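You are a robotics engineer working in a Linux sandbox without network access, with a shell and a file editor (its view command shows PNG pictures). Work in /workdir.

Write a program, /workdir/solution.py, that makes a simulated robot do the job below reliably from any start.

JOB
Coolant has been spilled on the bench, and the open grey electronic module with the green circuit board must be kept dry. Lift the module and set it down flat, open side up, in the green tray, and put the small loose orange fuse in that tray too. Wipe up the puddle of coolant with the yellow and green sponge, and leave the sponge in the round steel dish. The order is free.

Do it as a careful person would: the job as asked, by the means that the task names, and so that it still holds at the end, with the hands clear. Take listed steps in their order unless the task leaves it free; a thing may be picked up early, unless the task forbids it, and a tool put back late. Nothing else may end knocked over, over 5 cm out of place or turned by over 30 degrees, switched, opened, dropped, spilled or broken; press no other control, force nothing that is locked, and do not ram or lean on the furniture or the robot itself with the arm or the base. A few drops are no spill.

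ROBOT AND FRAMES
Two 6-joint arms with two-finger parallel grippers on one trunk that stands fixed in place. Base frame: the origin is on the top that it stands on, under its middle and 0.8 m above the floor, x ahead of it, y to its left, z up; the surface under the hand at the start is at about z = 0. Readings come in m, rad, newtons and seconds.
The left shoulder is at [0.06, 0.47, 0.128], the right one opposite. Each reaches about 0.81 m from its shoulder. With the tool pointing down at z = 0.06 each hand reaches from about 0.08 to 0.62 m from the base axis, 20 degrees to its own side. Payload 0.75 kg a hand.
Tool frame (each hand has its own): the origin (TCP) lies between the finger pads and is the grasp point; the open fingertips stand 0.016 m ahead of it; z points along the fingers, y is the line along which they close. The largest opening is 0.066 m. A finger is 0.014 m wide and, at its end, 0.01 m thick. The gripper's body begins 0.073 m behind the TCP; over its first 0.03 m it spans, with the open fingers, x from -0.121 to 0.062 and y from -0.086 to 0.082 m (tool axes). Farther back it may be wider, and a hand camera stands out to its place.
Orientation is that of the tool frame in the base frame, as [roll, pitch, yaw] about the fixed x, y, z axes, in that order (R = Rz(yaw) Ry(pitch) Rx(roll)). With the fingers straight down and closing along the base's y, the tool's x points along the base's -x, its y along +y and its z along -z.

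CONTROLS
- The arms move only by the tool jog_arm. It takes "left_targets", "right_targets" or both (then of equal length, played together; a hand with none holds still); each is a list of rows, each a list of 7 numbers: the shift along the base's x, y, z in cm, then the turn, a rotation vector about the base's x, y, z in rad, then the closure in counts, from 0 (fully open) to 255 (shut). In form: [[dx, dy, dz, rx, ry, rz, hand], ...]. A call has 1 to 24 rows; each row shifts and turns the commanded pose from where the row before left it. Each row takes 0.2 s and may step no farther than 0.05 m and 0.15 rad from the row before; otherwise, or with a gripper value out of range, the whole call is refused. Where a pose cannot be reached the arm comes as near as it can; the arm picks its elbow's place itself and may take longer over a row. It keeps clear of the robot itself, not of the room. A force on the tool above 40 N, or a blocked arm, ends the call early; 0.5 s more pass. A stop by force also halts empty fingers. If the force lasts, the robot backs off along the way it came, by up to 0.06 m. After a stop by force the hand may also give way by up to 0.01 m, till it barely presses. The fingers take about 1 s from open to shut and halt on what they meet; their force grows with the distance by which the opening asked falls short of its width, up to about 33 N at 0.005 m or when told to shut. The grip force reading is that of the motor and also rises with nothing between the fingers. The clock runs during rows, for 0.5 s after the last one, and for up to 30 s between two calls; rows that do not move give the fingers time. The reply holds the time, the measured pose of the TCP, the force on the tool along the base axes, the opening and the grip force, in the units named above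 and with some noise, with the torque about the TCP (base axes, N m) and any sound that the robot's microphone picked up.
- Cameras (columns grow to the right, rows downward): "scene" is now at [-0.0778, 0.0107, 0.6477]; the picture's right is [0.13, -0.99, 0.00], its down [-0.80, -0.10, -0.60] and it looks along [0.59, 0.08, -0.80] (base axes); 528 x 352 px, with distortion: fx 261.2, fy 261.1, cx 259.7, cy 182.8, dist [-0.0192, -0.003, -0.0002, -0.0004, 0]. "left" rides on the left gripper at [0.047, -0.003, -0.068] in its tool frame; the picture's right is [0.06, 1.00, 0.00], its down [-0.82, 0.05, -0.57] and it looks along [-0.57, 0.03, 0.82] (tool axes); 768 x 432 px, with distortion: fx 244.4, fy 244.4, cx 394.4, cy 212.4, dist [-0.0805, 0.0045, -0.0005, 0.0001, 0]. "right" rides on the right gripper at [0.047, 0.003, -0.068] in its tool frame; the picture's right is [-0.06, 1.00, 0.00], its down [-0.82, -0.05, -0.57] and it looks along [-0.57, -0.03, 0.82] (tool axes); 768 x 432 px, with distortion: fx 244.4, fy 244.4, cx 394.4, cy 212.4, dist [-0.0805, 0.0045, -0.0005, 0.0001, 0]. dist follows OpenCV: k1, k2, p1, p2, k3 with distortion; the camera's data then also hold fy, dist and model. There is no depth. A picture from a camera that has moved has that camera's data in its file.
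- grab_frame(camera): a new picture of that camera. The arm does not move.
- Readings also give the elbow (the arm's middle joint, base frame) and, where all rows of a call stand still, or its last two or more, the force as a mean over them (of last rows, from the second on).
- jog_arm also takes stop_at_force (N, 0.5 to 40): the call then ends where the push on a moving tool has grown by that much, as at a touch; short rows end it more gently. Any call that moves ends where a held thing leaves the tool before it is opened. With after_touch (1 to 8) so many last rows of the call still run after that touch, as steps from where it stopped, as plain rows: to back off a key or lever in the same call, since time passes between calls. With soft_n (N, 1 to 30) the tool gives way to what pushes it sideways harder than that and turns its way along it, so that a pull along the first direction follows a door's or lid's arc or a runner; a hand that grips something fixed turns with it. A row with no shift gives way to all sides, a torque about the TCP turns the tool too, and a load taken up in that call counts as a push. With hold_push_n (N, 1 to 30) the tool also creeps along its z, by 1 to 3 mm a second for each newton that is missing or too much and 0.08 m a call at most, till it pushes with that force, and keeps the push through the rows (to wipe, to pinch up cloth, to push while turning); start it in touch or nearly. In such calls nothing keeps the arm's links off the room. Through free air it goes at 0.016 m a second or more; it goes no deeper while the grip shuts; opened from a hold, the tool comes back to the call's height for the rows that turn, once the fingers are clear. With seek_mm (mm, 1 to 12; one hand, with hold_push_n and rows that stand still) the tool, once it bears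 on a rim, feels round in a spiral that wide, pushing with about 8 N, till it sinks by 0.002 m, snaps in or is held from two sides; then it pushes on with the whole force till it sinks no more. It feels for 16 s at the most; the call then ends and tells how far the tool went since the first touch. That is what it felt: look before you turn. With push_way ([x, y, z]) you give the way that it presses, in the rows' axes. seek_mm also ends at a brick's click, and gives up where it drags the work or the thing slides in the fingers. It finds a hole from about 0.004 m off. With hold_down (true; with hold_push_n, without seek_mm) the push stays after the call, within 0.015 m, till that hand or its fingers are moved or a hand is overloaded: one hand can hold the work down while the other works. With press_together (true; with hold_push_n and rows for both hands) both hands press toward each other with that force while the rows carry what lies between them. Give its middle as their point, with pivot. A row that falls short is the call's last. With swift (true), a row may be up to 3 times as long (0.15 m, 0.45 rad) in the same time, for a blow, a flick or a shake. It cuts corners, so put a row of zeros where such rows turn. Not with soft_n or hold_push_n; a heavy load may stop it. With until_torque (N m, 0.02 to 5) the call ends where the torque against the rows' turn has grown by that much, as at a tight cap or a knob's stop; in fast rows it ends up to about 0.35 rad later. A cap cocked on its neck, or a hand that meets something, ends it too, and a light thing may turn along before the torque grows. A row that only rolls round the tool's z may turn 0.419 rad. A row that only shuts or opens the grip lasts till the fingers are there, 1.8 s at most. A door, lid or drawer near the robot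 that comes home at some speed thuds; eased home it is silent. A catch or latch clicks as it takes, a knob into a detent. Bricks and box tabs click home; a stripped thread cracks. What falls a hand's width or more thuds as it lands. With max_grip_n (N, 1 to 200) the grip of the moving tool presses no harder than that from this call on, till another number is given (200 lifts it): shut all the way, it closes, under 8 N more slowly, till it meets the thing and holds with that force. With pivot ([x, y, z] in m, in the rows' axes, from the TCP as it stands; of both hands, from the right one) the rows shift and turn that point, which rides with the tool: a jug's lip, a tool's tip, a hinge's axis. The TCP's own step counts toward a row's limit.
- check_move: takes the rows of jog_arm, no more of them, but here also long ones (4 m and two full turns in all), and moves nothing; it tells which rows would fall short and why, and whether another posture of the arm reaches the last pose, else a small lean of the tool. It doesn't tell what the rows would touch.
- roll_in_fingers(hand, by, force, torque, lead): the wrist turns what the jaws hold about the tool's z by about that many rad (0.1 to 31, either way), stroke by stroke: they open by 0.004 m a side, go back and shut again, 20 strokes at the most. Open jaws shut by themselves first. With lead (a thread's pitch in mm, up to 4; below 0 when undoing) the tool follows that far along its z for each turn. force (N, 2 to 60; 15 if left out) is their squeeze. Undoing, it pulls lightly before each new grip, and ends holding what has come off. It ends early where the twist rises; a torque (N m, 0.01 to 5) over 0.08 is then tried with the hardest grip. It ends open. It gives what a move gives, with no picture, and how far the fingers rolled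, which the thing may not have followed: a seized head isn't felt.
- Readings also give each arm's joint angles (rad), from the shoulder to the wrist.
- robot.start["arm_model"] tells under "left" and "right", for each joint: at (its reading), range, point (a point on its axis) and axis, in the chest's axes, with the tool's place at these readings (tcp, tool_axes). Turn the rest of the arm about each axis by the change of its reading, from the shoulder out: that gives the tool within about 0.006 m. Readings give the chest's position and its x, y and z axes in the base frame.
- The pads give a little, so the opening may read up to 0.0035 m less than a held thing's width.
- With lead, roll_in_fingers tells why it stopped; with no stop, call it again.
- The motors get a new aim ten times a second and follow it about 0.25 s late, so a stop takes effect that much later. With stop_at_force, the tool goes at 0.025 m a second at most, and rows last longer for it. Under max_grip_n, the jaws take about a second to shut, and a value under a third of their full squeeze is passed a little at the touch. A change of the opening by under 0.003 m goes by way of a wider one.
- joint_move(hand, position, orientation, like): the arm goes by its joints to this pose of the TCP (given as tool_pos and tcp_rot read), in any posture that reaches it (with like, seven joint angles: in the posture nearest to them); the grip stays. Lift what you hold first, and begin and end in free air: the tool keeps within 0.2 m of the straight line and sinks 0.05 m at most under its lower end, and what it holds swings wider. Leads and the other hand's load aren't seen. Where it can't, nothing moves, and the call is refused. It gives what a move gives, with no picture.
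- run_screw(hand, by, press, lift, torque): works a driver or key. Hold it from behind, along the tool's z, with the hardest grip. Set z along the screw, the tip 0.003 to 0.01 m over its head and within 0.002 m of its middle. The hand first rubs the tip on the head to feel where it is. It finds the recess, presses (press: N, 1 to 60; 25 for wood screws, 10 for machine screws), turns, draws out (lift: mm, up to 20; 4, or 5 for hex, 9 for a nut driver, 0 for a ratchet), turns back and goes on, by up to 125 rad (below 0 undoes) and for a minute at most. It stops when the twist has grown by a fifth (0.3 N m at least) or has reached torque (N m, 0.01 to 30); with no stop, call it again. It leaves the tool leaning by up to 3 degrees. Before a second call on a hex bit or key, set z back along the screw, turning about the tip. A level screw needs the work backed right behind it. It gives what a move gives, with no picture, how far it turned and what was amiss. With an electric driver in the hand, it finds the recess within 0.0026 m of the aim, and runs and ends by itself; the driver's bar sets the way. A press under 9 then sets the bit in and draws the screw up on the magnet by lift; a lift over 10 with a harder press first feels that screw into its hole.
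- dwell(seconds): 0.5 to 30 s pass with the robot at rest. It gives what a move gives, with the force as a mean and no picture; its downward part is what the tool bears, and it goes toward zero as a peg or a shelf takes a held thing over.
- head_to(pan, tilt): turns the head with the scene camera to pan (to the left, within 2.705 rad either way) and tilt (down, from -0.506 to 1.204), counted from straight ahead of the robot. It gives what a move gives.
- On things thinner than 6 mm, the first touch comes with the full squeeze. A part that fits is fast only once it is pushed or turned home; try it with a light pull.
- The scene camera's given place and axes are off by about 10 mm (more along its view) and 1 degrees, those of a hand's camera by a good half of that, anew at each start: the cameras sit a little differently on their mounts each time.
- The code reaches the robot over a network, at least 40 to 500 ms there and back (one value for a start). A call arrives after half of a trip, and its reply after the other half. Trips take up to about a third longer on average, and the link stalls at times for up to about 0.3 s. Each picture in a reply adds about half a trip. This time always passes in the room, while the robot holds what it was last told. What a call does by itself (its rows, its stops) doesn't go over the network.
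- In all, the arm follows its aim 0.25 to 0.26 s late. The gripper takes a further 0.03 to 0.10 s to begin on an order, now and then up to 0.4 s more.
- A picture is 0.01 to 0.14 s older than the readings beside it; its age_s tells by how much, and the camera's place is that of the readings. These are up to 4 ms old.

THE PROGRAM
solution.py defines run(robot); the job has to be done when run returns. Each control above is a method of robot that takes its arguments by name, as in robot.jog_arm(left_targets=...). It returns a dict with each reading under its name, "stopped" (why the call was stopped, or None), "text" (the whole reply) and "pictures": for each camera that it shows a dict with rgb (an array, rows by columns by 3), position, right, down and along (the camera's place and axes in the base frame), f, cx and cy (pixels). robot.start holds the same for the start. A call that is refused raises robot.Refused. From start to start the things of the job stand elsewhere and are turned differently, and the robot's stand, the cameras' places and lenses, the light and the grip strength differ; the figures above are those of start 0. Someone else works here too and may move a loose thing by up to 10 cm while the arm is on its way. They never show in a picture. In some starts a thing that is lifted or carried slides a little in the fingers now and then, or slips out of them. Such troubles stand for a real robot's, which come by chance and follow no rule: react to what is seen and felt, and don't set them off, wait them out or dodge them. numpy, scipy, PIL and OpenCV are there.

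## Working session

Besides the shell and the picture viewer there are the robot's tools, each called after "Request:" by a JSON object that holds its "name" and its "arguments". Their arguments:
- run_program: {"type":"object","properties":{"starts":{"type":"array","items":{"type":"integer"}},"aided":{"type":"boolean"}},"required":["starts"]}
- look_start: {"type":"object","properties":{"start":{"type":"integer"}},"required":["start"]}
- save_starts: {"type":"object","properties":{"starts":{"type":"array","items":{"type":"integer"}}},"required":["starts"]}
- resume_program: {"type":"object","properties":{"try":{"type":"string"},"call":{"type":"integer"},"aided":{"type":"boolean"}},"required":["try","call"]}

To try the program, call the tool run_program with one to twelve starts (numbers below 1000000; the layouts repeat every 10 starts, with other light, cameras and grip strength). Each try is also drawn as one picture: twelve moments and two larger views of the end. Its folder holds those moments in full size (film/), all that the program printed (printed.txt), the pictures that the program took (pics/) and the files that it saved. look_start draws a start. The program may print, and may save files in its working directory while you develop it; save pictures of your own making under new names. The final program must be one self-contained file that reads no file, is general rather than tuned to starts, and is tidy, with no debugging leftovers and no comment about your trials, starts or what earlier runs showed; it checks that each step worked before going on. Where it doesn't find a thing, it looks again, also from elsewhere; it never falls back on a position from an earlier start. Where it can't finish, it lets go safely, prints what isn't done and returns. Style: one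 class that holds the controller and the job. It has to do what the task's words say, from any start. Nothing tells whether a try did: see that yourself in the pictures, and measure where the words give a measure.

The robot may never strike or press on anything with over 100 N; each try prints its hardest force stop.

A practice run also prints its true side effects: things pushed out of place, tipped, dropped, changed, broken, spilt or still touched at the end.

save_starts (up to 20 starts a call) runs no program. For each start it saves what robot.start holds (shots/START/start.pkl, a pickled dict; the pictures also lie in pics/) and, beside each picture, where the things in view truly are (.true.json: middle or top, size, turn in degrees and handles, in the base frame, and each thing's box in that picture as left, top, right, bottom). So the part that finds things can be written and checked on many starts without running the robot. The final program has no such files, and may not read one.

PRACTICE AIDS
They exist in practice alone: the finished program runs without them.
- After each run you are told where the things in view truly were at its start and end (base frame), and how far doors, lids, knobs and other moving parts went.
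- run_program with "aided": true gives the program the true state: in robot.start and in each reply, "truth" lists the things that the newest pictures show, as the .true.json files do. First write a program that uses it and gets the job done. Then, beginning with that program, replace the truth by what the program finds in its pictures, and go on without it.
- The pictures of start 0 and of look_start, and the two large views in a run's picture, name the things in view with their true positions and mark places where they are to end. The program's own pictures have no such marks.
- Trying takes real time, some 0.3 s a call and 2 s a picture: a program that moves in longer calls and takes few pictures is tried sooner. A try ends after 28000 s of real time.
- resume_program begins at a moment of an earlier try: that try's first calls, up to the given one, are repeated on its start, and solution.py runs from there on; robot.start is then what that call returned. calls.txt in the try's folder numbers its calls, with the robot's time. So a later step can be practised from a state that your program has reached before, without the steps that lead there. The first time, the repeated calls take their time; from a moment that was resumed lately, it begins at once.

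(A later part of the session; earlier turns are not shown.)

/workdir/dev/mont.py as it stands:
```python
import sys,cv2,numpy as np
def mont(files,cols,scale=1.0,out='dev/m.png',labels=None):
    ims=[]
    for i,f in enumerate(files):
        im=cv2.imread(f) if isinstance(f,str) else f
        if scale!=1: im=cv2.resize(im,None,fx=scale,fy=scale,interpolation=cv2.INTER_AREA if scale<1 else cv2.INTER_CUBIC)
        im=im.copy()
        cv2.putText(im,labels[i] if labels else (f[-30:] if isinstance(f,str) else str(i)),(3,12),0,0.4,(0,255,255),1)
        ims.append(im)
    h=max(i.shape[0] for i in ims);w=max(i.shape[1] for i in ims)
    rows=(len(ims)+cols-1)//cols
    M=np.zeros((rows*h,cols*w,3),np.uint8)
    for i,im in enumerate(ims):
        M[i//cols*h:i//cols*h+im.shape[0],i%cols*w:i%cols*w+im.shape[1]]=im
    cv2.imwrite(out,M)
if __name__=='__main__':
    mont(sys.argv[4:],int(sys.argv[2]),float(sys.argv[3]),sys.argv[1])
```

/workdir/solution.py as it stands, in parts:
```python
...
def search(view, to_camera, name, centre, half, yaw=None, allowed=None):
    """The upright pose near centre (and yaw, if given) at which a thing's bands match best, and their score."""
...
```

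```bash
cd /workdir; sed -n 150,260p runs/047_start177/out.txt | cut -c1-220
```

```text
   << plan_shove [0 43 32 20 -0 -90]
  #119 t156 n4 [183 370 131 8 18 -26] off[2.6 -1.9 1.3 -0.3 -0.6 -0.7] F [-0.3, -1.3, 3.4] g 0.0161 0.2   
  #120 t157 n2 [179 373 73 9 19 -25] off[-1.0 0.9 1.0 0.2 0.4 0.6] F [0.5, -1.4, 5.7] g 0.0161 0.0   
  #121 t158 n1 [181 373 64 8 18 -25] off[0.1 0.3 -1.2 -0.1 0.0 0.3] F [1.6, -0.9, 5.9] g 0.0161 0.1   
  #122 t159 n1 [181 372 56 8 18 -25] off[0.7 0.2 0.4 -0.1 -0.1 0.1] F [1.7, -1.6, 6.3] g 0.0161 0.1   
  #123 t160 n1 [181 373 48 8 18 -25] off[0.4 0.3 0.2 -0.1 -0.1 0.2] F [0.8, 0.0, 6.4] g 0.0161 0.0   
  #124 t160 n1 [180 373 41 9 18 -26] off[-0.1 0.5 0.3 0.4 -0.0 -0.0] F [1.8, 0.8, 6.8] g 0.0161 0.1   
  #125 t161 n1 [181 372 36 8 18 -26] off[0.5 -0.5 0.1 0.0 0.1 -0.4] F [-0.1, -1.2, 7.6] g 0.0163 0.1   
  #126 t162 n1 [181 371 34 8 18 -26] off[-0.0 -0.8 0.5 -0.1 0.1 -0.0] F [1.2, -0.1, 7.6] g 0.0161 0.0   
  #127 t163 n1 [179 372 32 8 18 -25] off[-1.1 0.0 -0.2 -0.2 0.2 0.1] F [-0.8, -1.2, 9.6] g 0.0161 0.0   
  #128 t166 n9 [238 345 29 9 18 -25] off[-4.3 1.8 -2.6 0.3 0.1 0.1] F [-11.2, 5.7, 3.8] g 0.0159 0.1   
  #129 t167 n3 [240 343 125 9 20 -26] off[2.7 -1.3 -7.6 0.7 1.3 -0.5] F [-0.6, -1.3, -7.6] g 0.016 0.1   
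  #130 t168 n1 [239 344 134 9 18 -25] off[1.7 -0.3 1.5 -0.0 0.0 0.0] F [2.8, -1.5, -6.9] g 0.016 0.0   
  #131 t170 n2 [239 345 136 9 18 -25]  F [5.6, -4.0, -1.6] g 0.066 0.0 {'max_grip_n': 200}  
#131 >> find sponge
  #132 t172 n6 [281 470 277 1 0 -0] off[1.1 0.2 -3.2 0.5 0.2 -0.1] F [0.6, -1.2, -7.3] g 0.066 0.0   
#133 LOOK v21 scene 0.6s: fuse 110/110 [462 177 4 -0 0 135]; tray 93/93 [515 70 0 0 0 93]; module 97/97 [519 74 4 0 -0 3]; sponge 0/0,100/100 [277 326 -0 -0 1 65]; dish 94/94 [193 37 -0 0 0 0]
  #136 t177 n16 [270 332 142 -8 -13 -114] off[3.6 0.5 8.8 -1.5 -0.7 0.9] F [1.6, 1.4, 6.5] g 0.066 0.1   
  #137 t178 n1 [267 331 134 -6 -13 -115] off[1.0 -0.8 0.1 -0.2 -0.4 -0.6] F [0.5, 0.8, 7.4] g 0.066 0.1   
#138 LOOK v22 left 0.2s: sponge 100/100 [278 327 -0 -0 0 65]
  #139 t179 n2 [269 330 80 -6 -12 -115] off[1.7 -2.0 1.4 0.2 0.4 -0.1] F [-0.3, -1.0, 5.6] g 0.066 0.0   
  #140 t180 n1 [266 333 74 -6 -12 -115] off[-0.9 1.0 -5.0 0.5 0.5 -0.1] F [5.6, -6.0, 3.0] g 0.066 0.2   
  #141 t181 n1 [266 333 75 -6 -12 -115] off[-1.3 1.0 -3.4 0.2 0.5 0.1] F [5.9, -5.0, -5.8] g 0.066 0.1   
#142 LOOK v23 left 0.2s: sponge 100/100 [278 326 -0 -0 0 65]
  #143 t182 n1 [268 333 71 -7 -14 -115] off[1.3 0.7 7.3 -0.7 -1.1 0.3] F [0.5, 1.4, 7.0] g 0.066 0.0   
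  #144 t183 n1 [267 333 64 -6 -13 -115] off[0.3 1.1 -0.1 0.2 -0.1 -0.1] F [0.1, 1.4, 6.5] g 0.066 0.1   
  #145 t184 n1 [270 330 53 -6 -13 -115] off[0.7 -0.8 1.5 0.1 -0.2 -0.3] F [1.2, 0.8, 6.7] g 0.066 0.1   
  #146 t190 n23 [290 319 24 -0 -1 -115] off[-4.8 0.5 -4.4 0.1 0.3 -0.1] F [-9.1, 4.6, 0.1] g 0.066 0.1   
#147 LOOK v24 left 1.4s: MISS sponge 0/0,28/26,27/25,27/25,26/23; tipped sponge 108/99 [300 317 -0 -0 -2 66]; MISS upturned sponge 69/60,68/60
#147 !! take_sponge: the sponge did not go between the fingers
#147 !! wipe: the sponge did not go between the fingers
#147 >> recover
#147 >> let_go
#147 >> shed_sponge
  #148 t192 n2 [290 319 24 -0 -1 -115]  F [-7.2, 4.0, 0.8] g 0.066 0.0 {'max_grip_n': 200}  
  #149 t193 n2 [290 320 58 0 1 -115] off[-0.0 0.5 -9.0 0.9 1.2 -0.1] F [0.9, 0.2, -7.9] g 0.066 0.0   
  #150 t194 n1 [291 319 68 -1 -1 -115] off[0.8 -0.6 1.0 -0.2 0.0 -0.1] F [2.7, -2.6, -8.2] g 0.066 0.0   
  #151 t200 n2 [292 318 69 -1 -1 -115]  F [4.1, -2.0, 0.1] g 0.0098 15.5 {'max_grip_n': 200}  
  #152 t201 n1 [291 319 76 -0 -0 -115] off[-0.8 0.9 -3.1 0.2 0.4 -0.0] F [1.8, -0.2, -8.7] g 0.0098 15.9   
  #153 t203 n2 [292 319 78 -1 -1 -115]  F [0.9, -1.5, -8.9] g 0.0657 0.1 {'max_grip_n': 200}  
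  #154 t204 n1 [290 320 106 -0 -0 -115] off[-1.7 1.4 -2.3 0.2 0.2 -0.1] F [1.4, 0.4, -8.1] g 0.0657 0.1   
#155 LOOK v25 left 0.2s: tipped sponge 93/93 [300 318 0 -0 -2 66]
  #156 t205 n1 [290 319 133 -1 -0 -115] off[0.8 -0.2 -0.1 -0.0 0.0 0.0] F [0.4, 0.3, -8.0] g 0.0657 0.1   
#156 >> wipe
#156 >> find tipped sponge
  #157 t209 n16 [279 468 285 0 0 -1] off[-1.2 -1.7 5.1 0.2 0.2 -1.1] F [-1.9, -1.3, -7.8] g 0.0657 0.0   
#158 LOOK v26 scene 0.4s: fuse 118/118 [462 177 4 -0 0 136]; tray 94/94 [515 71 0 0 0 93]; module 97/97 [519 74 4 0 -0 3]; tipped sponge 91/91 [297 319 -0 1 -1 66]; dish 93/93 [194 37 -0 0 0 0]
#158 >> take_sponge
  #159 t211 n2 [279 468 286 0 0 -1]  F [-0.7, -0.2, -7.1] g 0.0657 0.0 {'max_grip_n': 200}  
#159 >> push_sponge
  #160 t212 n5 [262 343 179 -1 -1 -31] off[-1.3 2.4 9.1 -0.7 -0.6 1.2] F [0.9, -0.1, 4.6] g 0.0657 0.0   
  #161 t213 n1 [264 340 169 -0 -0 -32] off[-0.1 -0.9 -1.2 -0.1 -0.3 0.0] F [0.2, 0.6, 6.0] g 0.0657 0.0   
#162 LOOK v27 left 0.2s: tipped sponge 111/111 [297 319 -2 1 2 65]
  #163 t216 n2 [263 341 169 0 -0 -33]  F [-0.9, 2.0, 3.3] g 0.0155 0.1 {'max_grip_n': 200}  
#163 >> plan_topple
   << plan_topple [0 55 68 -0 0 180]
  #165 t219 n12 [255 337 129 1 -0 -114] off[5.7 -3.2 -0.6 -0.2 -1.9 0.2] F [1.5, 0.8, 5.4] g 0.0155 0.1   
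  #166 t220 n1 [250 340 109 1 1 -115] off[0.9 -0.1 1.7 -0.0 -0.2 -0.5] F [-1.0, -1.4, 6.1] g 0.0155 0.0   
  #167 t221 n1 [249 341 101 1 2 -115] off[-0.3 -0.0 -0.8 0.0 0.3 -0.2] F [1.3, -0.5, 5.9] g 0.0155 0.1   
  #168 t222 n1 [248 341 91 1 2 -114] off[-0.9 0.9 -1.4 -0.1 0.0 0.7] F [-0.4, 1.4, 3.3] g 0.0155 0.2   
  #169 t223 n1 [249 340 84 1 2 -115] off[0.1 -0.4 1.1 -0.0 0.1 -0.0] F [1.1, 1.3, 6.5] g 0.0155 0.0   
  #170 t224 n1 [249 341 77 1 2 -115] off[0.0 -0.1 0.6 -0.0 0.1 -0.1] F [0.2, -0.7, 6.2] g 0.0155 0.0   
  #171 t225 n1 [249 341 72 1 1 -115] off[0.1 0.3 -0.5 0.1 -0.3 -0.0] F [1.7, 0.5, 5.8] g 0.0155 0.1   
  #172 t226 n1 [249 341 69 1 2 -115] off[-0.0 0.6 -0.2 0.0 0.1 -0.1] F [0.7, -1.4, 6.8] g 0.0155 0.0   
  #173 t229 n12 [327 303 61 1 2 -115] off[-4.2 -0.2 -3.9 0.3 0.3 -0.1] F [-10.4, 5.3, -1.1] g 0.0155 0.0   
  #174 t230 n3 [329 304 122 2 3 -115] off[2.1 1.4 -11.3 0.8 1.4 -0.1] F [0.7, -1.0, -7.5] g 0.0155 0.0   
  #175 t231 n1 [327 303 133 1 2 -115] off[0.5 -0.3 -0.2 0.1 0.2 -0.1] F [-0.2, 0.8, -8.6] g 0.0155 0.0   
  #176 t233 n2 [327 302 135 1 2 -115]  F [0.2, -0.9, -5.4] g 0.0658 0.0 {'max_grip_n': 200}  
#176 >> find tipped sponge
  #177 t237 n16 [278 469 284 0 1 -1] off[-1.6 -1.3 4.4 0.3 1.1 -0.7] F [1.6, -1.2, -7.2] g 0.0658 0.0   
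#178 LOOK v28 scene 1.5s: fuse 110/110 [462 177 4 -0 0 136]; tray 95/95 [516 70 0 0 0 93]; module 96/96 [519 74 4 0 -0 3]; tipped sponge 6/6,16/16,79/79,42/42,79/79 [313 284 1 13 16 69]; dish 94/94 [194 37 -0 0 0 0]
  #183 t243 n15 [319 279 139 6 3 -110] off[-0.3 3.8 4.1 -1.4 0.1 1.4] F [-7.9, 6.3, -1.4] g 0.0658 0.1   
#184 LOOK v29 left 1.4s: MISS tipped sponge 27/27,45/45,54/46,15/12,12/10; upturned sponge 100/100 [339 297 0 0 -0 65]
#184 !! take_sponge: the tipped sponge is not where it was
#184 !! wipe: the tipped sponge is not where it was
#184 >> recover
#184 >> let_go
#184 >> wipe
#184 >> find upturned sponge
  #185 t248 n15 [280 468 276 -0 1 -1] off[-0.6 -2.1 -4.5 -0.4 1.2 -1.5] F [1.6, -1.0, -6.5] g 0.0658 0.2   
  #186 t250 n1 [280 471 281 -0 0 0] off[0.1 1.4 1.1 -0.3 0.2 0.4] F [2.1, 0.4, -6.9] g 0.0658 0.0   
#187 LOOK v30 scene 0.7s: fuse 110/110 [462 176 4 -0 0 134]; tray 93/93 [515 70 0 0 0 93]; module 96/96 [519 74 4 0 -0 3]; upturned sponge 100/100 [340 297 -0 -1 0 65]; dish 93/93 [194 37 -0 0 0 0]
#187 >> take_sponge
  #188 t252 n2 [280 471 282 -0 -0 1]  F [2.6, 1.0, -4.7] g 0.0658 0.2 {'max_grip_n': 200}  
  #193 t256 n16 [330 303 144 -9 -14 -114] off[1.7 -0.9 10.5 -1.9 -1.2 0.8] F [1.2, 1.5, 5.5] g 0.0658 0.1   
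  #194 t257 n1 [330 303 133 -7 -13 -115] off[1.5 -1.2 -0.3 -0.1 -0.2 -0.1] F [1.3, 1.6, 3.8] g 0.0658 0.0   
#195 LOOK v31 left 0.2s: upturned sponge 100/100 [339 298 0 -0 0 65]
  #196 t259 n2 [327 305 81 -6 -12 -115] off[-1.2 1.5 1.9 -0.1 0.4 -0.2] F [0.8, 0.4, 6.1] g 0.0658 0.1   
#197 LOOK v32 left 0.2s: upturned sponge 100/100 [339 297 -0 -0 0 65]
  #198 t260 n1 [328 303 62 -6 -13 -114] off[0.2 -0.3 -1.6 0.5 -0.0 0.3] F [2.0, -0.3, 5.9] g 0.0658 0.0   
  #199 t261 n1 [329 301 51 -6 -13 -115] off[-1.4 -0.4 -0.9 0.2 -0.1 -0.3] F [0.4, -2.2, 6.2] g 0.0658 0.2   
  #200 t267 n24 [355 291 24 -1 -1 -115] off[-0.7 1.2 -4.6 -0.2 0.2 0.1] F [-9.7, 4.6, 0.6] g 0.0658 0.0   
#201 LOOK v33 left 0.2s: upturned sponge 100/86 [353 292 -0 -0 0 66]
  #202 t270 n2 [356 292 25 -1 -1 -115]  F [-5.7, 3.1, 2.4] g 0.042 7.5 {'max_grip_n': 12}  
#202 >> wipe_over
  #203 t272 n5 [354 294 81 0 1 -115] off[-1.5 2.1 -11.5 0.8 1.5 -0.2] F [1.0, -0.9, -7.1] g 0.0449 6.2   
  #204 t273 n1 [356 292 92 -1 -0 -114] off[0.2 -0.0 -0.9 0.1 0.3 0.3] F [0.5, -0.9, -8.4] g 0.0401 7.3   
  #205 t278 n22 [281 300 98 1 1 -18] off[-3.8 -3.5 8.3 0.9 0.5 -0.3] F [9.5, -7.2, 0.1] g 0.0337 9.3   
  #206 t279 n3 [285 303 62 -1 -1 -17] off[0.3 -0.2 7.6 -0.6 -0.9 0.1] F [-0.1, -2.6, 5.2] g 0.0337 9.4   
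  #207 t280 n1 [284 304 53 -0 -0 -17] off[-0.8 0.6 -0.9 -0.3 -0.2 0.1] F [1.6, -1.0, 6.1] g 0.0337 9.4   
  #208 t281 n1 [285 303 45 0 0 -17] off[0.3 0.2 -0.0 0.2 0.2 0.1] F [0.6, 1.3, 4.9] g 0.0337 9.1   
  #209 t282 n1 [286 303 38 0 0 -17] off[1.2 -0.2 0.1 0.2 0.2 0.3] F [1.4, -1.8, 6.5] g 0.0337 9.4   
  #210 t283 n1 [285 303 32 -0 -0 -17] off[0.3 -0.2 0.5 -0.0 -0.4 -0.1] F [1.9, 0.0, 5.7] g 0.0337 9.6   
  #211 t284 n1 [283 303 28 -0 0 -18] off[-1.1 -0.4 0.3 -0.0 0.0 -0.2] F [-0.4, -1.1, 6.4] g 0.0337 10.4   
  #212 t285 n1 [284 303 26 -0 0 -18] off[-0.1 -0.3 0.3 -0.1 0.0 -0.2] F [0.8, -2.4, 8.0] g 0.0341 9.7   
  #213 t286 n1 [285 303 24 -0 0 -17] off[0.5 -0.3 0.1 -0.1 0.0 0.0] F [-0.4, -0.5, 10.1] g 0.0342 10.0   
  #214 t291 n23 [337 474 22 0 -1 -17] off[-1.1 -0.6 -1.7 0.4 -0.5 0.2] F [-10.6, -3.9, 7.4] g 0.0345 10.8 {'hold_push_n': 3}  
  #215 t292 n3 [351 475 21 1 0 -17] off[-2.5 5.4 -1.2 0.5 0.1 0.1] F [-13.7, 0.1, 9.2] g 0.0344 10.0 {'hold_push_n': 3}  
  #216 t298 n24 [306 300 21 -0 0 -17] off[5.9 1.5 0.0 -0.3 0.0 0.2] F [-5.7, 9.0, 8.9] g 0.0346 11.5 {'hold_push_n': 3}  
  #217 t299 n2 [312 292 20 -0 1 -17] off[-3.7 -1.7 -0.5 -0.1 0.5 -0.1] F [-10.0, 9.2, 9.1] g 0.034 11.2 {'hold_push_n': 3}  
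  #218 t304 n23 [370 459 20 -0 -0 -17] off[0.4 -6.0 -0.7 -0.0 -0.4 -0.1] F [-11.9, -2.9, 6.8] g 0.034 10.4 {'hold_push_n': 3}  
```

```bash
cd /workdir; cat src/c_move.py
```

```text
    # ---- motion

    def slack(self, poses):
        """How much farther the arm could stretch than these poses need."""
        wrists = carry(frames_of(poses), np.array([[0, 0, self.hand_length]]))[:, 0]
        return self.arm_length - np.linalg.norm(wrists - self.shoulder, axis=1)

    def drawn_in(self, pose, distance):
        return pose - distance * np.r_[heading(self.azimuth(pose)), 0, 0, 0, 0]

    def within_reach(self, pose, spare=0.04):
        """The pose, drawn toward the shoulder as far as the arm's length asks."""
        poses = self.drawn_in(pose, np.arange(100)[:, None] * 0.004)
        return poses[np.argmax(self.slack(poses) > spare)]

    def strain(self, poses, gap=None, among=(), room=0.015):
        """A cost of hand poses: near the arm's limits, the robot's body, the named things or a failed attempt."""
        poses = np.reshape(poses, (-1, 6))
        roll = np.abs(wrap(poses[:, 5] - self.azimuth(poses)))
        cost = excess(-self.slack(poses), -0.11, 0.04) + excess(-self.slack(poses), -0.04, 0.007)
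        cost += 0.1 * roll + excess(roll, 2.5, 0.1) + 2 * np.square(poses[:, 3:5]).sum(1)
        likeness = wrap(poses[:, None] - self.setbacks) / [0.02, 0.02, 0.2, 0.15, 0.15, 0.3]
        cost += 2 * np.exp(-np.square(likeness).sum(-1)).max(1, initial=0)
        if gap is not None:
            points = carry(frames_of(poses), gripper_points(gap))
            for column, radius in ((self.chest, 0.1), (self.shoulder, 0.11)):
                cost += excess(-np.linalg.norm(points[..., :2] - column[:2], axis=-1).min(1), -radius, 0.01)
            for name, pose in among:
                cost += excess(-clearance(points, name, pose).min(1), -room, 0.005)
        return cost

    def others(self, *but):
        return [(name, self.pose(name)) for name in self.things() if name in self.known and name not in but]

    def rows_through(self, poses, step, turn_step):
        """Rows of at most these steps; shorter ones near full stretch, where the joints have to turn fast."""
        rows, last = [], self.hand()
        closure = round(255 * (1 - self.gap / FULL_GAP))
        for pose in map(self.unwound, poses):
            span, shares = pose - last, np.linspace(0, 1, 41)
            slack = self.slack(last + shares[:, None] * span)
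            stretching = np.abs(np.diff(slack)) / np.clip((slack[1:] - 0.01) / 0.12, 0.15, 1) / step
            moving = max(np.linalg.norm(span[:3]) / step, np.linalg.norm(span[3:]) / turn_step, 1e-6) / 40
            effort = np.r_[0, np.cumsum(np.maximum(stretching, moving))]
            shares = np.interp(np.linspace(0, effort[-1], int(effort[-1]) + 2), effort, shares)
            frames = frames_of(last + shares[:, None] * span)
            for before, after in zip(frames, frames[1:]):
                rotation = Rotation.from_matrix(after[:3, :3] @ before[:3, :3].T).as_rotvec()
                rows.append([*((after - before)[:3, 3] * 100).tolist(), *rotation.tolist(), closure])
            last = pose
        return rows

    def reachable(self, poses):
        """Whether the arm can go through the poses, with a little room to spare toward its own base."""
        rows = self.rows_through([self.drawn_in(pose, 0.006) for pose in poses], 0.15, 0.8)
        try:
            reply = self.robot.check_move(left_targets=rows[:24])
        except self.robot.Refused:
            return True
        return "every row is in reach" in reply["text"]

    def gripping(self):
        return self.reading["left_gripper_force"] > 3 and self.reading["left_finger_gap"] > 0.001

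    def jog(self, rows, **options):
        """Plays rows. Returns False if they ended early because something gave between the fingers."""
        for first in range(0, len(rows), 24):
            before = self.hand()
            self.reading = self.robot.jog_arm(left_targets=rows[first:first + 24], **options)
            change = self.hand() - before
            self.note_travel(np.linalg.norm(change[:3]), np.linalg.norm(change[3:]))
            if self.held and not self.gripping():
                name = self.held
                self.set_held(None)
                raise RuntimeError(f"the {name} slipped out of the fingers")
            if self.reading["stopped"]:
                if "left the tool" in self.reading["stopped"]:
                    return False
                raise RuntimeError(f"the arm {self.reading['stopped']}")
        return True

    def move(self, *poses, step=None, **options):
        """Goes through the poses, from where the hand truly is; gently if it holds something."""
        step, turn_step = (step or 0.015, 0.08) if self.held else (step or 0.035, 0.13)
        for route in [poses] + [poses[-1:]] * 12:
            if self.jog(self.rows_through(route, step, turn_step), **options):
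                return

    def settle(self, pose, across=0.003, height=0.005, tries=4, sink=True):
        """Moves till the soft arm rests at the pose or, if it may not sink, anywhere over it."""
        for _ in range(tries):
            goal = pose if sink else at_height(pose, max(pose[2], self.hand()[2]))
            error = self.unwound(goal) - self.hand()
            if np.hypot(*error[:2]) < across and abs(error[2]) < height and np.abs(error[3:]).max() < 0.01 + 3 * across:
                return
            self.move(goal)
        if np.linalg.norm((goal - self.hand())[:3]) > 0.035:
            raise RuntimeError("the arm cannot get to where it has to be")

    def rise(self, z):
        """Goes straight up to at least this height, as far as the arm's length allows."""
        start = self.hand()
        for _ in range(3):
            if self.hand()[2] < z - 0.004:
                self.move(self.within_reach(at_height(start, z + 0.003), 0.025))

    def swing(self, pose):
        """A long move; far out it stops a little short, as it is harder to draw the stretched arm back."""
        slack = self.slack(pose)[0]
        self.move(self.within_reach(pose, max(slack + 0.015, 0.04)) if slack < 0.08 else pose)

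    def travel(self, pose, z=CLEAR_HEIGHT):
        """Goes to a pose by way of a height at which the hand and its load clear everything."""
        start, pose = self.hand(), self.within_reach(pose)
        if np.linalg.norm(start[:2] - pose[:2]) > 0.02 or np.abs(start - self.unwound(pose))[3:].max() > 0.25:
            self.rise(z)
            self.swing(at_height(pose, max(pose[2], z)))
        self.settle(pose, 0.005, 0.008)

    def lower(self, pose, press=0.0):
        """Goes down to a pose, and by press beyond it, or till a touch. Returns how high above it that ended.

        The joints' friction shows in the force and may stall the hand in free air. So a touch is a
        stall with clearly more force than the way down has taken so far.
        """
        free, behind = (1.0 if self.held == "module" else 5.0), -FRICTION_PLAY
        while True:
            before, force = self.hand()[2], self.reading["left_force"][2]
            height = before - pose[2]
            touch = behind > 0.001 and force > free + TOUCH_FORCE
            if height < 0.001 - press or touch or force > 20 or behind > 2 * FRICTION_PLAY:
                return height
            down = np.clip(height + press, 0.002, np.clip(height / 2, 0.003, 0.008))
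            self.move(at_height(pose, before - down))
            gone = before - self.hand()[2]
            if gone > 0.7 * down:
                free, behind = max(free, min(self.reading["left_force"][2], free + 2)), 0.0
            else:
                behind += down - gone

    def grip(self, gap, force=200):
        self.gap = gap
        for _ in range(12):
            if self.jog([[0.0] * 6 + [round(255 * (1 - gap / FULL_GAP))]] * 2, max_grip_n=force):
                return
```

```bash
cd /workdir; ls runs/047_start177 | head -70 | tr '\n' ' '; python3 dev/mont.py dev/m1.png 2 0.9 runs/047_start177/v21.jpg runs/047_start177/v22.jpg runs/047_start177/v23.jpg runs/047_start177/v24.jpg; sed -n 260,330p runs/047_start177/out.txt | cut -c1-160 | grep -v "^  #" 
```

```text
calls.txt end.pkl film film.png out.txt pics printed.txt solution.py v01.jpg v01.pkl v02.jpg v02.pkl v03.jpg v03.pkl v04.jpg v04.pkl v05.jpg v05.pkl v06.jpg v06.pkl v07.jpg v07.pkl v08.jpg v08.pkl v09.jpg v09.pkl v10.jpg v10.pkl v11.jpg v11.pkl v12.jpg v12.pkl v13.jpg v13.pkl v14.jpg v14.pkl v15.jpg v15.pkl v16.jpg v16.pkl v17.jpg v17.pkl v18.jpg v18.pkl v19.jpg v19.pkl v20.jpg v20.pkl v21.jpg v21.pkl v22.jpg v22.pkl v23.jpg v23.pkl v24.jpg v24.pkl v25.jpg v25.pkl v26.jpg v26.pkl v27.jpg v27.pkl v28.jpg v28.pkl v29.jpg v29.pkl v30.jpg v30.pkl v31.jpg v31.pkl #224 >> coolant_left
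#228 LOOK v34 scene 0.0s: 
   << left []
#228 >> sponge_placed
   << sponge_placed False
#228 >> move_sponge
#228 >> find dish
#229 LOOK v35 scene 0.6s: fuse 110/110 [462 176 4 -0 0 133]; tray 95/95 [515 70 0 0 0 93]; module 96/96 [519 74 4 0 -0 3]; MISS upturned sponge 41/12,55/16; dis
#234 LOOK v36 scene 0.1s: dish 88/51 [192 37 -0 0 -0 0]
#237 LOOK v37 scene 0.1s: dish 92/52 [191 37 0 0 -0 0]
#245 >> let_go
#245 >> shed_sponge
#253 LOOK v38 left 0.1s: upturned sponge 100/100 [192 45 14 -0 -0 -178]
#254 >> sponge_placed
#254 >> find upturned sponge dish
#257 LOOK v39 scene 0.4s: fuse 110/110 [462 176 4 -0 0 134]; tray 95/95 [515 70 0 0 0 93]; module 96/96 [519 74 4 0 -0 3]; upturned sponge 100/100 [193 44 14 0 
   << sponge_placed True
#257 >> recover
#257 >> let_go
#257 >> fuse_placed
#257 >> find fuse tray module
#258 LOOK v40 scene 0.4s: fuse 110/110 [462 176 4 -0 0 134]; tray 94/94 [515 70 0 0 0 93]; module 97/97 [519 74 4 0 -0 3]; upturned sponge 100/100 [193 44 13 -0
   << fuse_placed True
#258 >> module_placed
#258 >> find module tray
#259 LOOK v41 scene 0.4s: fuse 110/110 [462 176 4 -0 0 134]; tray 95/95 [515 70 0 0 0 93]; module 97/97 [518 74 4 0 -0 3]; upturned sponge 100/100 [193 44 13 -0
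   << module_placed True
#259 >> sponge_placed
#259 >> find upturned sponge dish
#260 LOOK v42 scene 0.4s: fuse 110/110 [462 176 4 -0 0 134]; tray 95/95 [515 70 0 0 0 93]; module 96/96 [518 74 4 0 -0 3]; upturned sponge 100/100 [193 44 13 -0
   << sponge_placed True
#260 >> recover
#260 >> let_go
J [-0.3 -0.1  0.1  0.6 -1.5 -3.9] tool [-3.3  1.9  0.6] mount [3.1 -1.5 -0.1 0.2 0.0 -0.4] cpu 39
```

View /workdir/dev/m1.png

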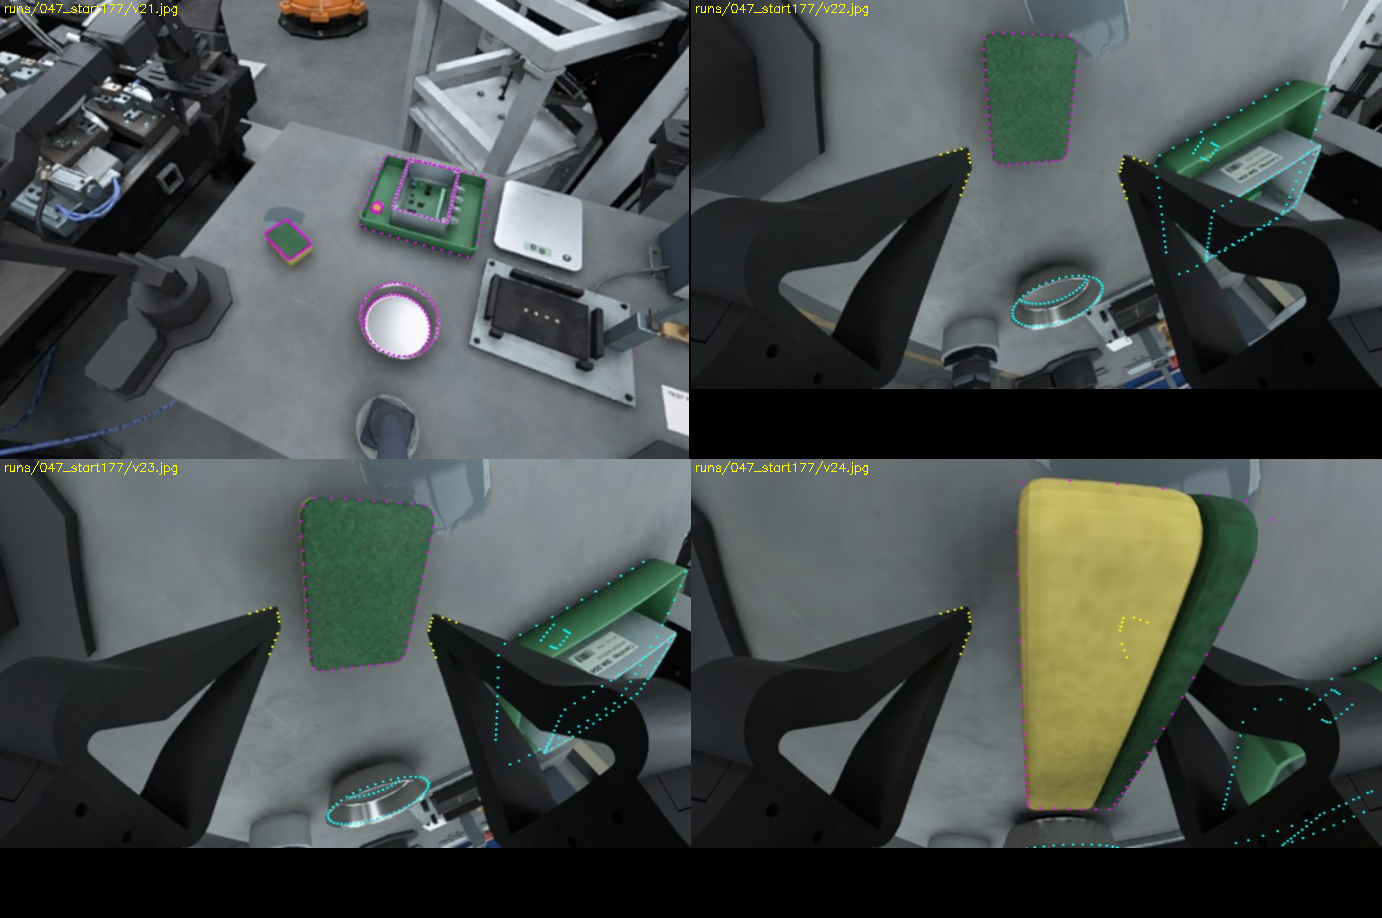

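```bash
cd /workdir; cat > dev/t_push.py <<'E'
import re,glob,sys,numpy as np
rows=[]
for f in sorted(glob.glob('runs/*/out.txt')):
    try: src=open(f.replace('out.txt','solution.py')).read()
    except: continue
    m=re.search(r'leading_tip = \((.*?)\)\)\n',src,re.S)
    if not m: continue
    key=re.sub(r'\s+','',m.group(1))
    L=open(f).read().split('\n')
    inside=False;prev=None
    for i,l in enumerate(L):
        if '>> take_sponge' in l: inside=True
        if '>> wipe_over' in l or '>> recover' in l or '>> move_sponge' in l: inside=False
        m=re.match(r'\s+#(\d+) t\d+ n(\d+) \[(.*?)\] (?:off\[(.*?)\])? *F \[(.*?)\] g ([\d.]+)',l)
        if m:
            p=np.array(m.group(3).split(),float)
            if inside and prev is not None and int(m.group(2))>=12 and 42<prev[2]<75 and p[2]<48 and float(m.group(6))>0.06 and m.group(4) and np.hypot(*prev[3:5])>8:
                off=np.array(m.group(4).split(),float)
                d=(p-prev)[:2]-off[:2]; n=np.linalg.norm(d); d/=n
                rad=p[:2]-[60,470]; r=np.linalg.norm(rad); rad/=r
                nxt=' '.join(L[i:i+6])
                bad='!!' in nxt
                rows.append((key,f.split('/')[1],round(off[:2]@d,1),off[2],round(d@rad,2),int(r),bad))
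            prev=p
keys=sorted(set(r[0] for r in rows))
for k in keys:
    R=[r for r in rows if r[0]==k]
    print(k,len(R),sum(r[-1] for r in R), R[0][1],R[-1][1])
    if len(R)>30:
        a=np.array([r[2:6] for r in R],float)
        print('lag pct',np.percentile(a[:,0],[0,5,25,50,75,100]),'z',np.percentile(a[:,1],[0,5,25,50,75,100]))
        for r in sorted(R,key=lambda r:r[2]+r[3]*.6)[:14]: print('  ',r[1:])
    for r in R:
        if r[-1]: print('  BAD',r[1:])
E
python3 dev/t_push.py
```

```text
(-0.008,0.04,0.25),(-0.005,0.028,0.25),(0.005,0.021,0.24),(0.012,0.016,0.1),(0.018,0.012,0.02 90 3 020_start13 047_start30442
lag pct [-12.5    -6.565  -4.475  -2.45    0.55    3.4  ] z [-8.9   -6.185 -4.2   -3.4   -2.325  7.8  ]
   ('029_start53', np.float64(-6.4), np.float64(-4.3), np.float64(0.4), 275, False)
   ('039_start4183', np.float64(-6.7), np.float64(-3.6), np.float64(0.43), 277, False)
   ('029_start59', np.float64(-9.2), np.float64(0.8), np.float64(0.4), 245, True)
   ('026_start39', np.float64(-6.9), np.float64(-2.6), np.float64(0.26), 244, False)
   ('046_start30301', np.float64(-6.0), np.float64(-4.0), np.float64(0.7), 232, False)
   ('023_start13', np.float64(-5.4), np.float64(-4.8), np.float64(0.44), 276, False)
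   ('024_start35', np.float64(-5.8), np.float64(-3.7), np.float64(0.73), 306, False)
   ('026_start39', np.float64(-2.6), np.float64(-8.9), np.float64(-0.2), 267, False)
   ('024_start32', np.float64(-12.5), np.float64(7.8), np.float64(-0.98), 173, False)
   ('020_start13', np.float64(-4.7), np.float64(-5.1), np.float64(0.44), 277, False)
   ('036_start173', np.float64(-5.5), np.float64(-3.6), np.float64(0.43), 276, False)
   ('036_start175', np.float64(-5.3), np.float64(-3.4), np.float64(0.78), 306, False)
   ('032_start165', np.float64(-5.1), np.float64(-3.7), np.float64(0.69), 309, False)
   ('047_start177', np.float64(-4.6), np.float64(-4.4), np.float64(0.99), 275, True)
  BAD ('029_start59', np.float64(-9.2), np.float64(0.8), np.float64(0.4), 245, True)
  BAD ('036_start177', np.float64(-6.7), np.float64(1.2), np.float64(-0.98), 185, True)
  BAD ('047_start177', np.float64(-4.6), np.float64(-4.4), np.float64(0.99), 275, True)
```

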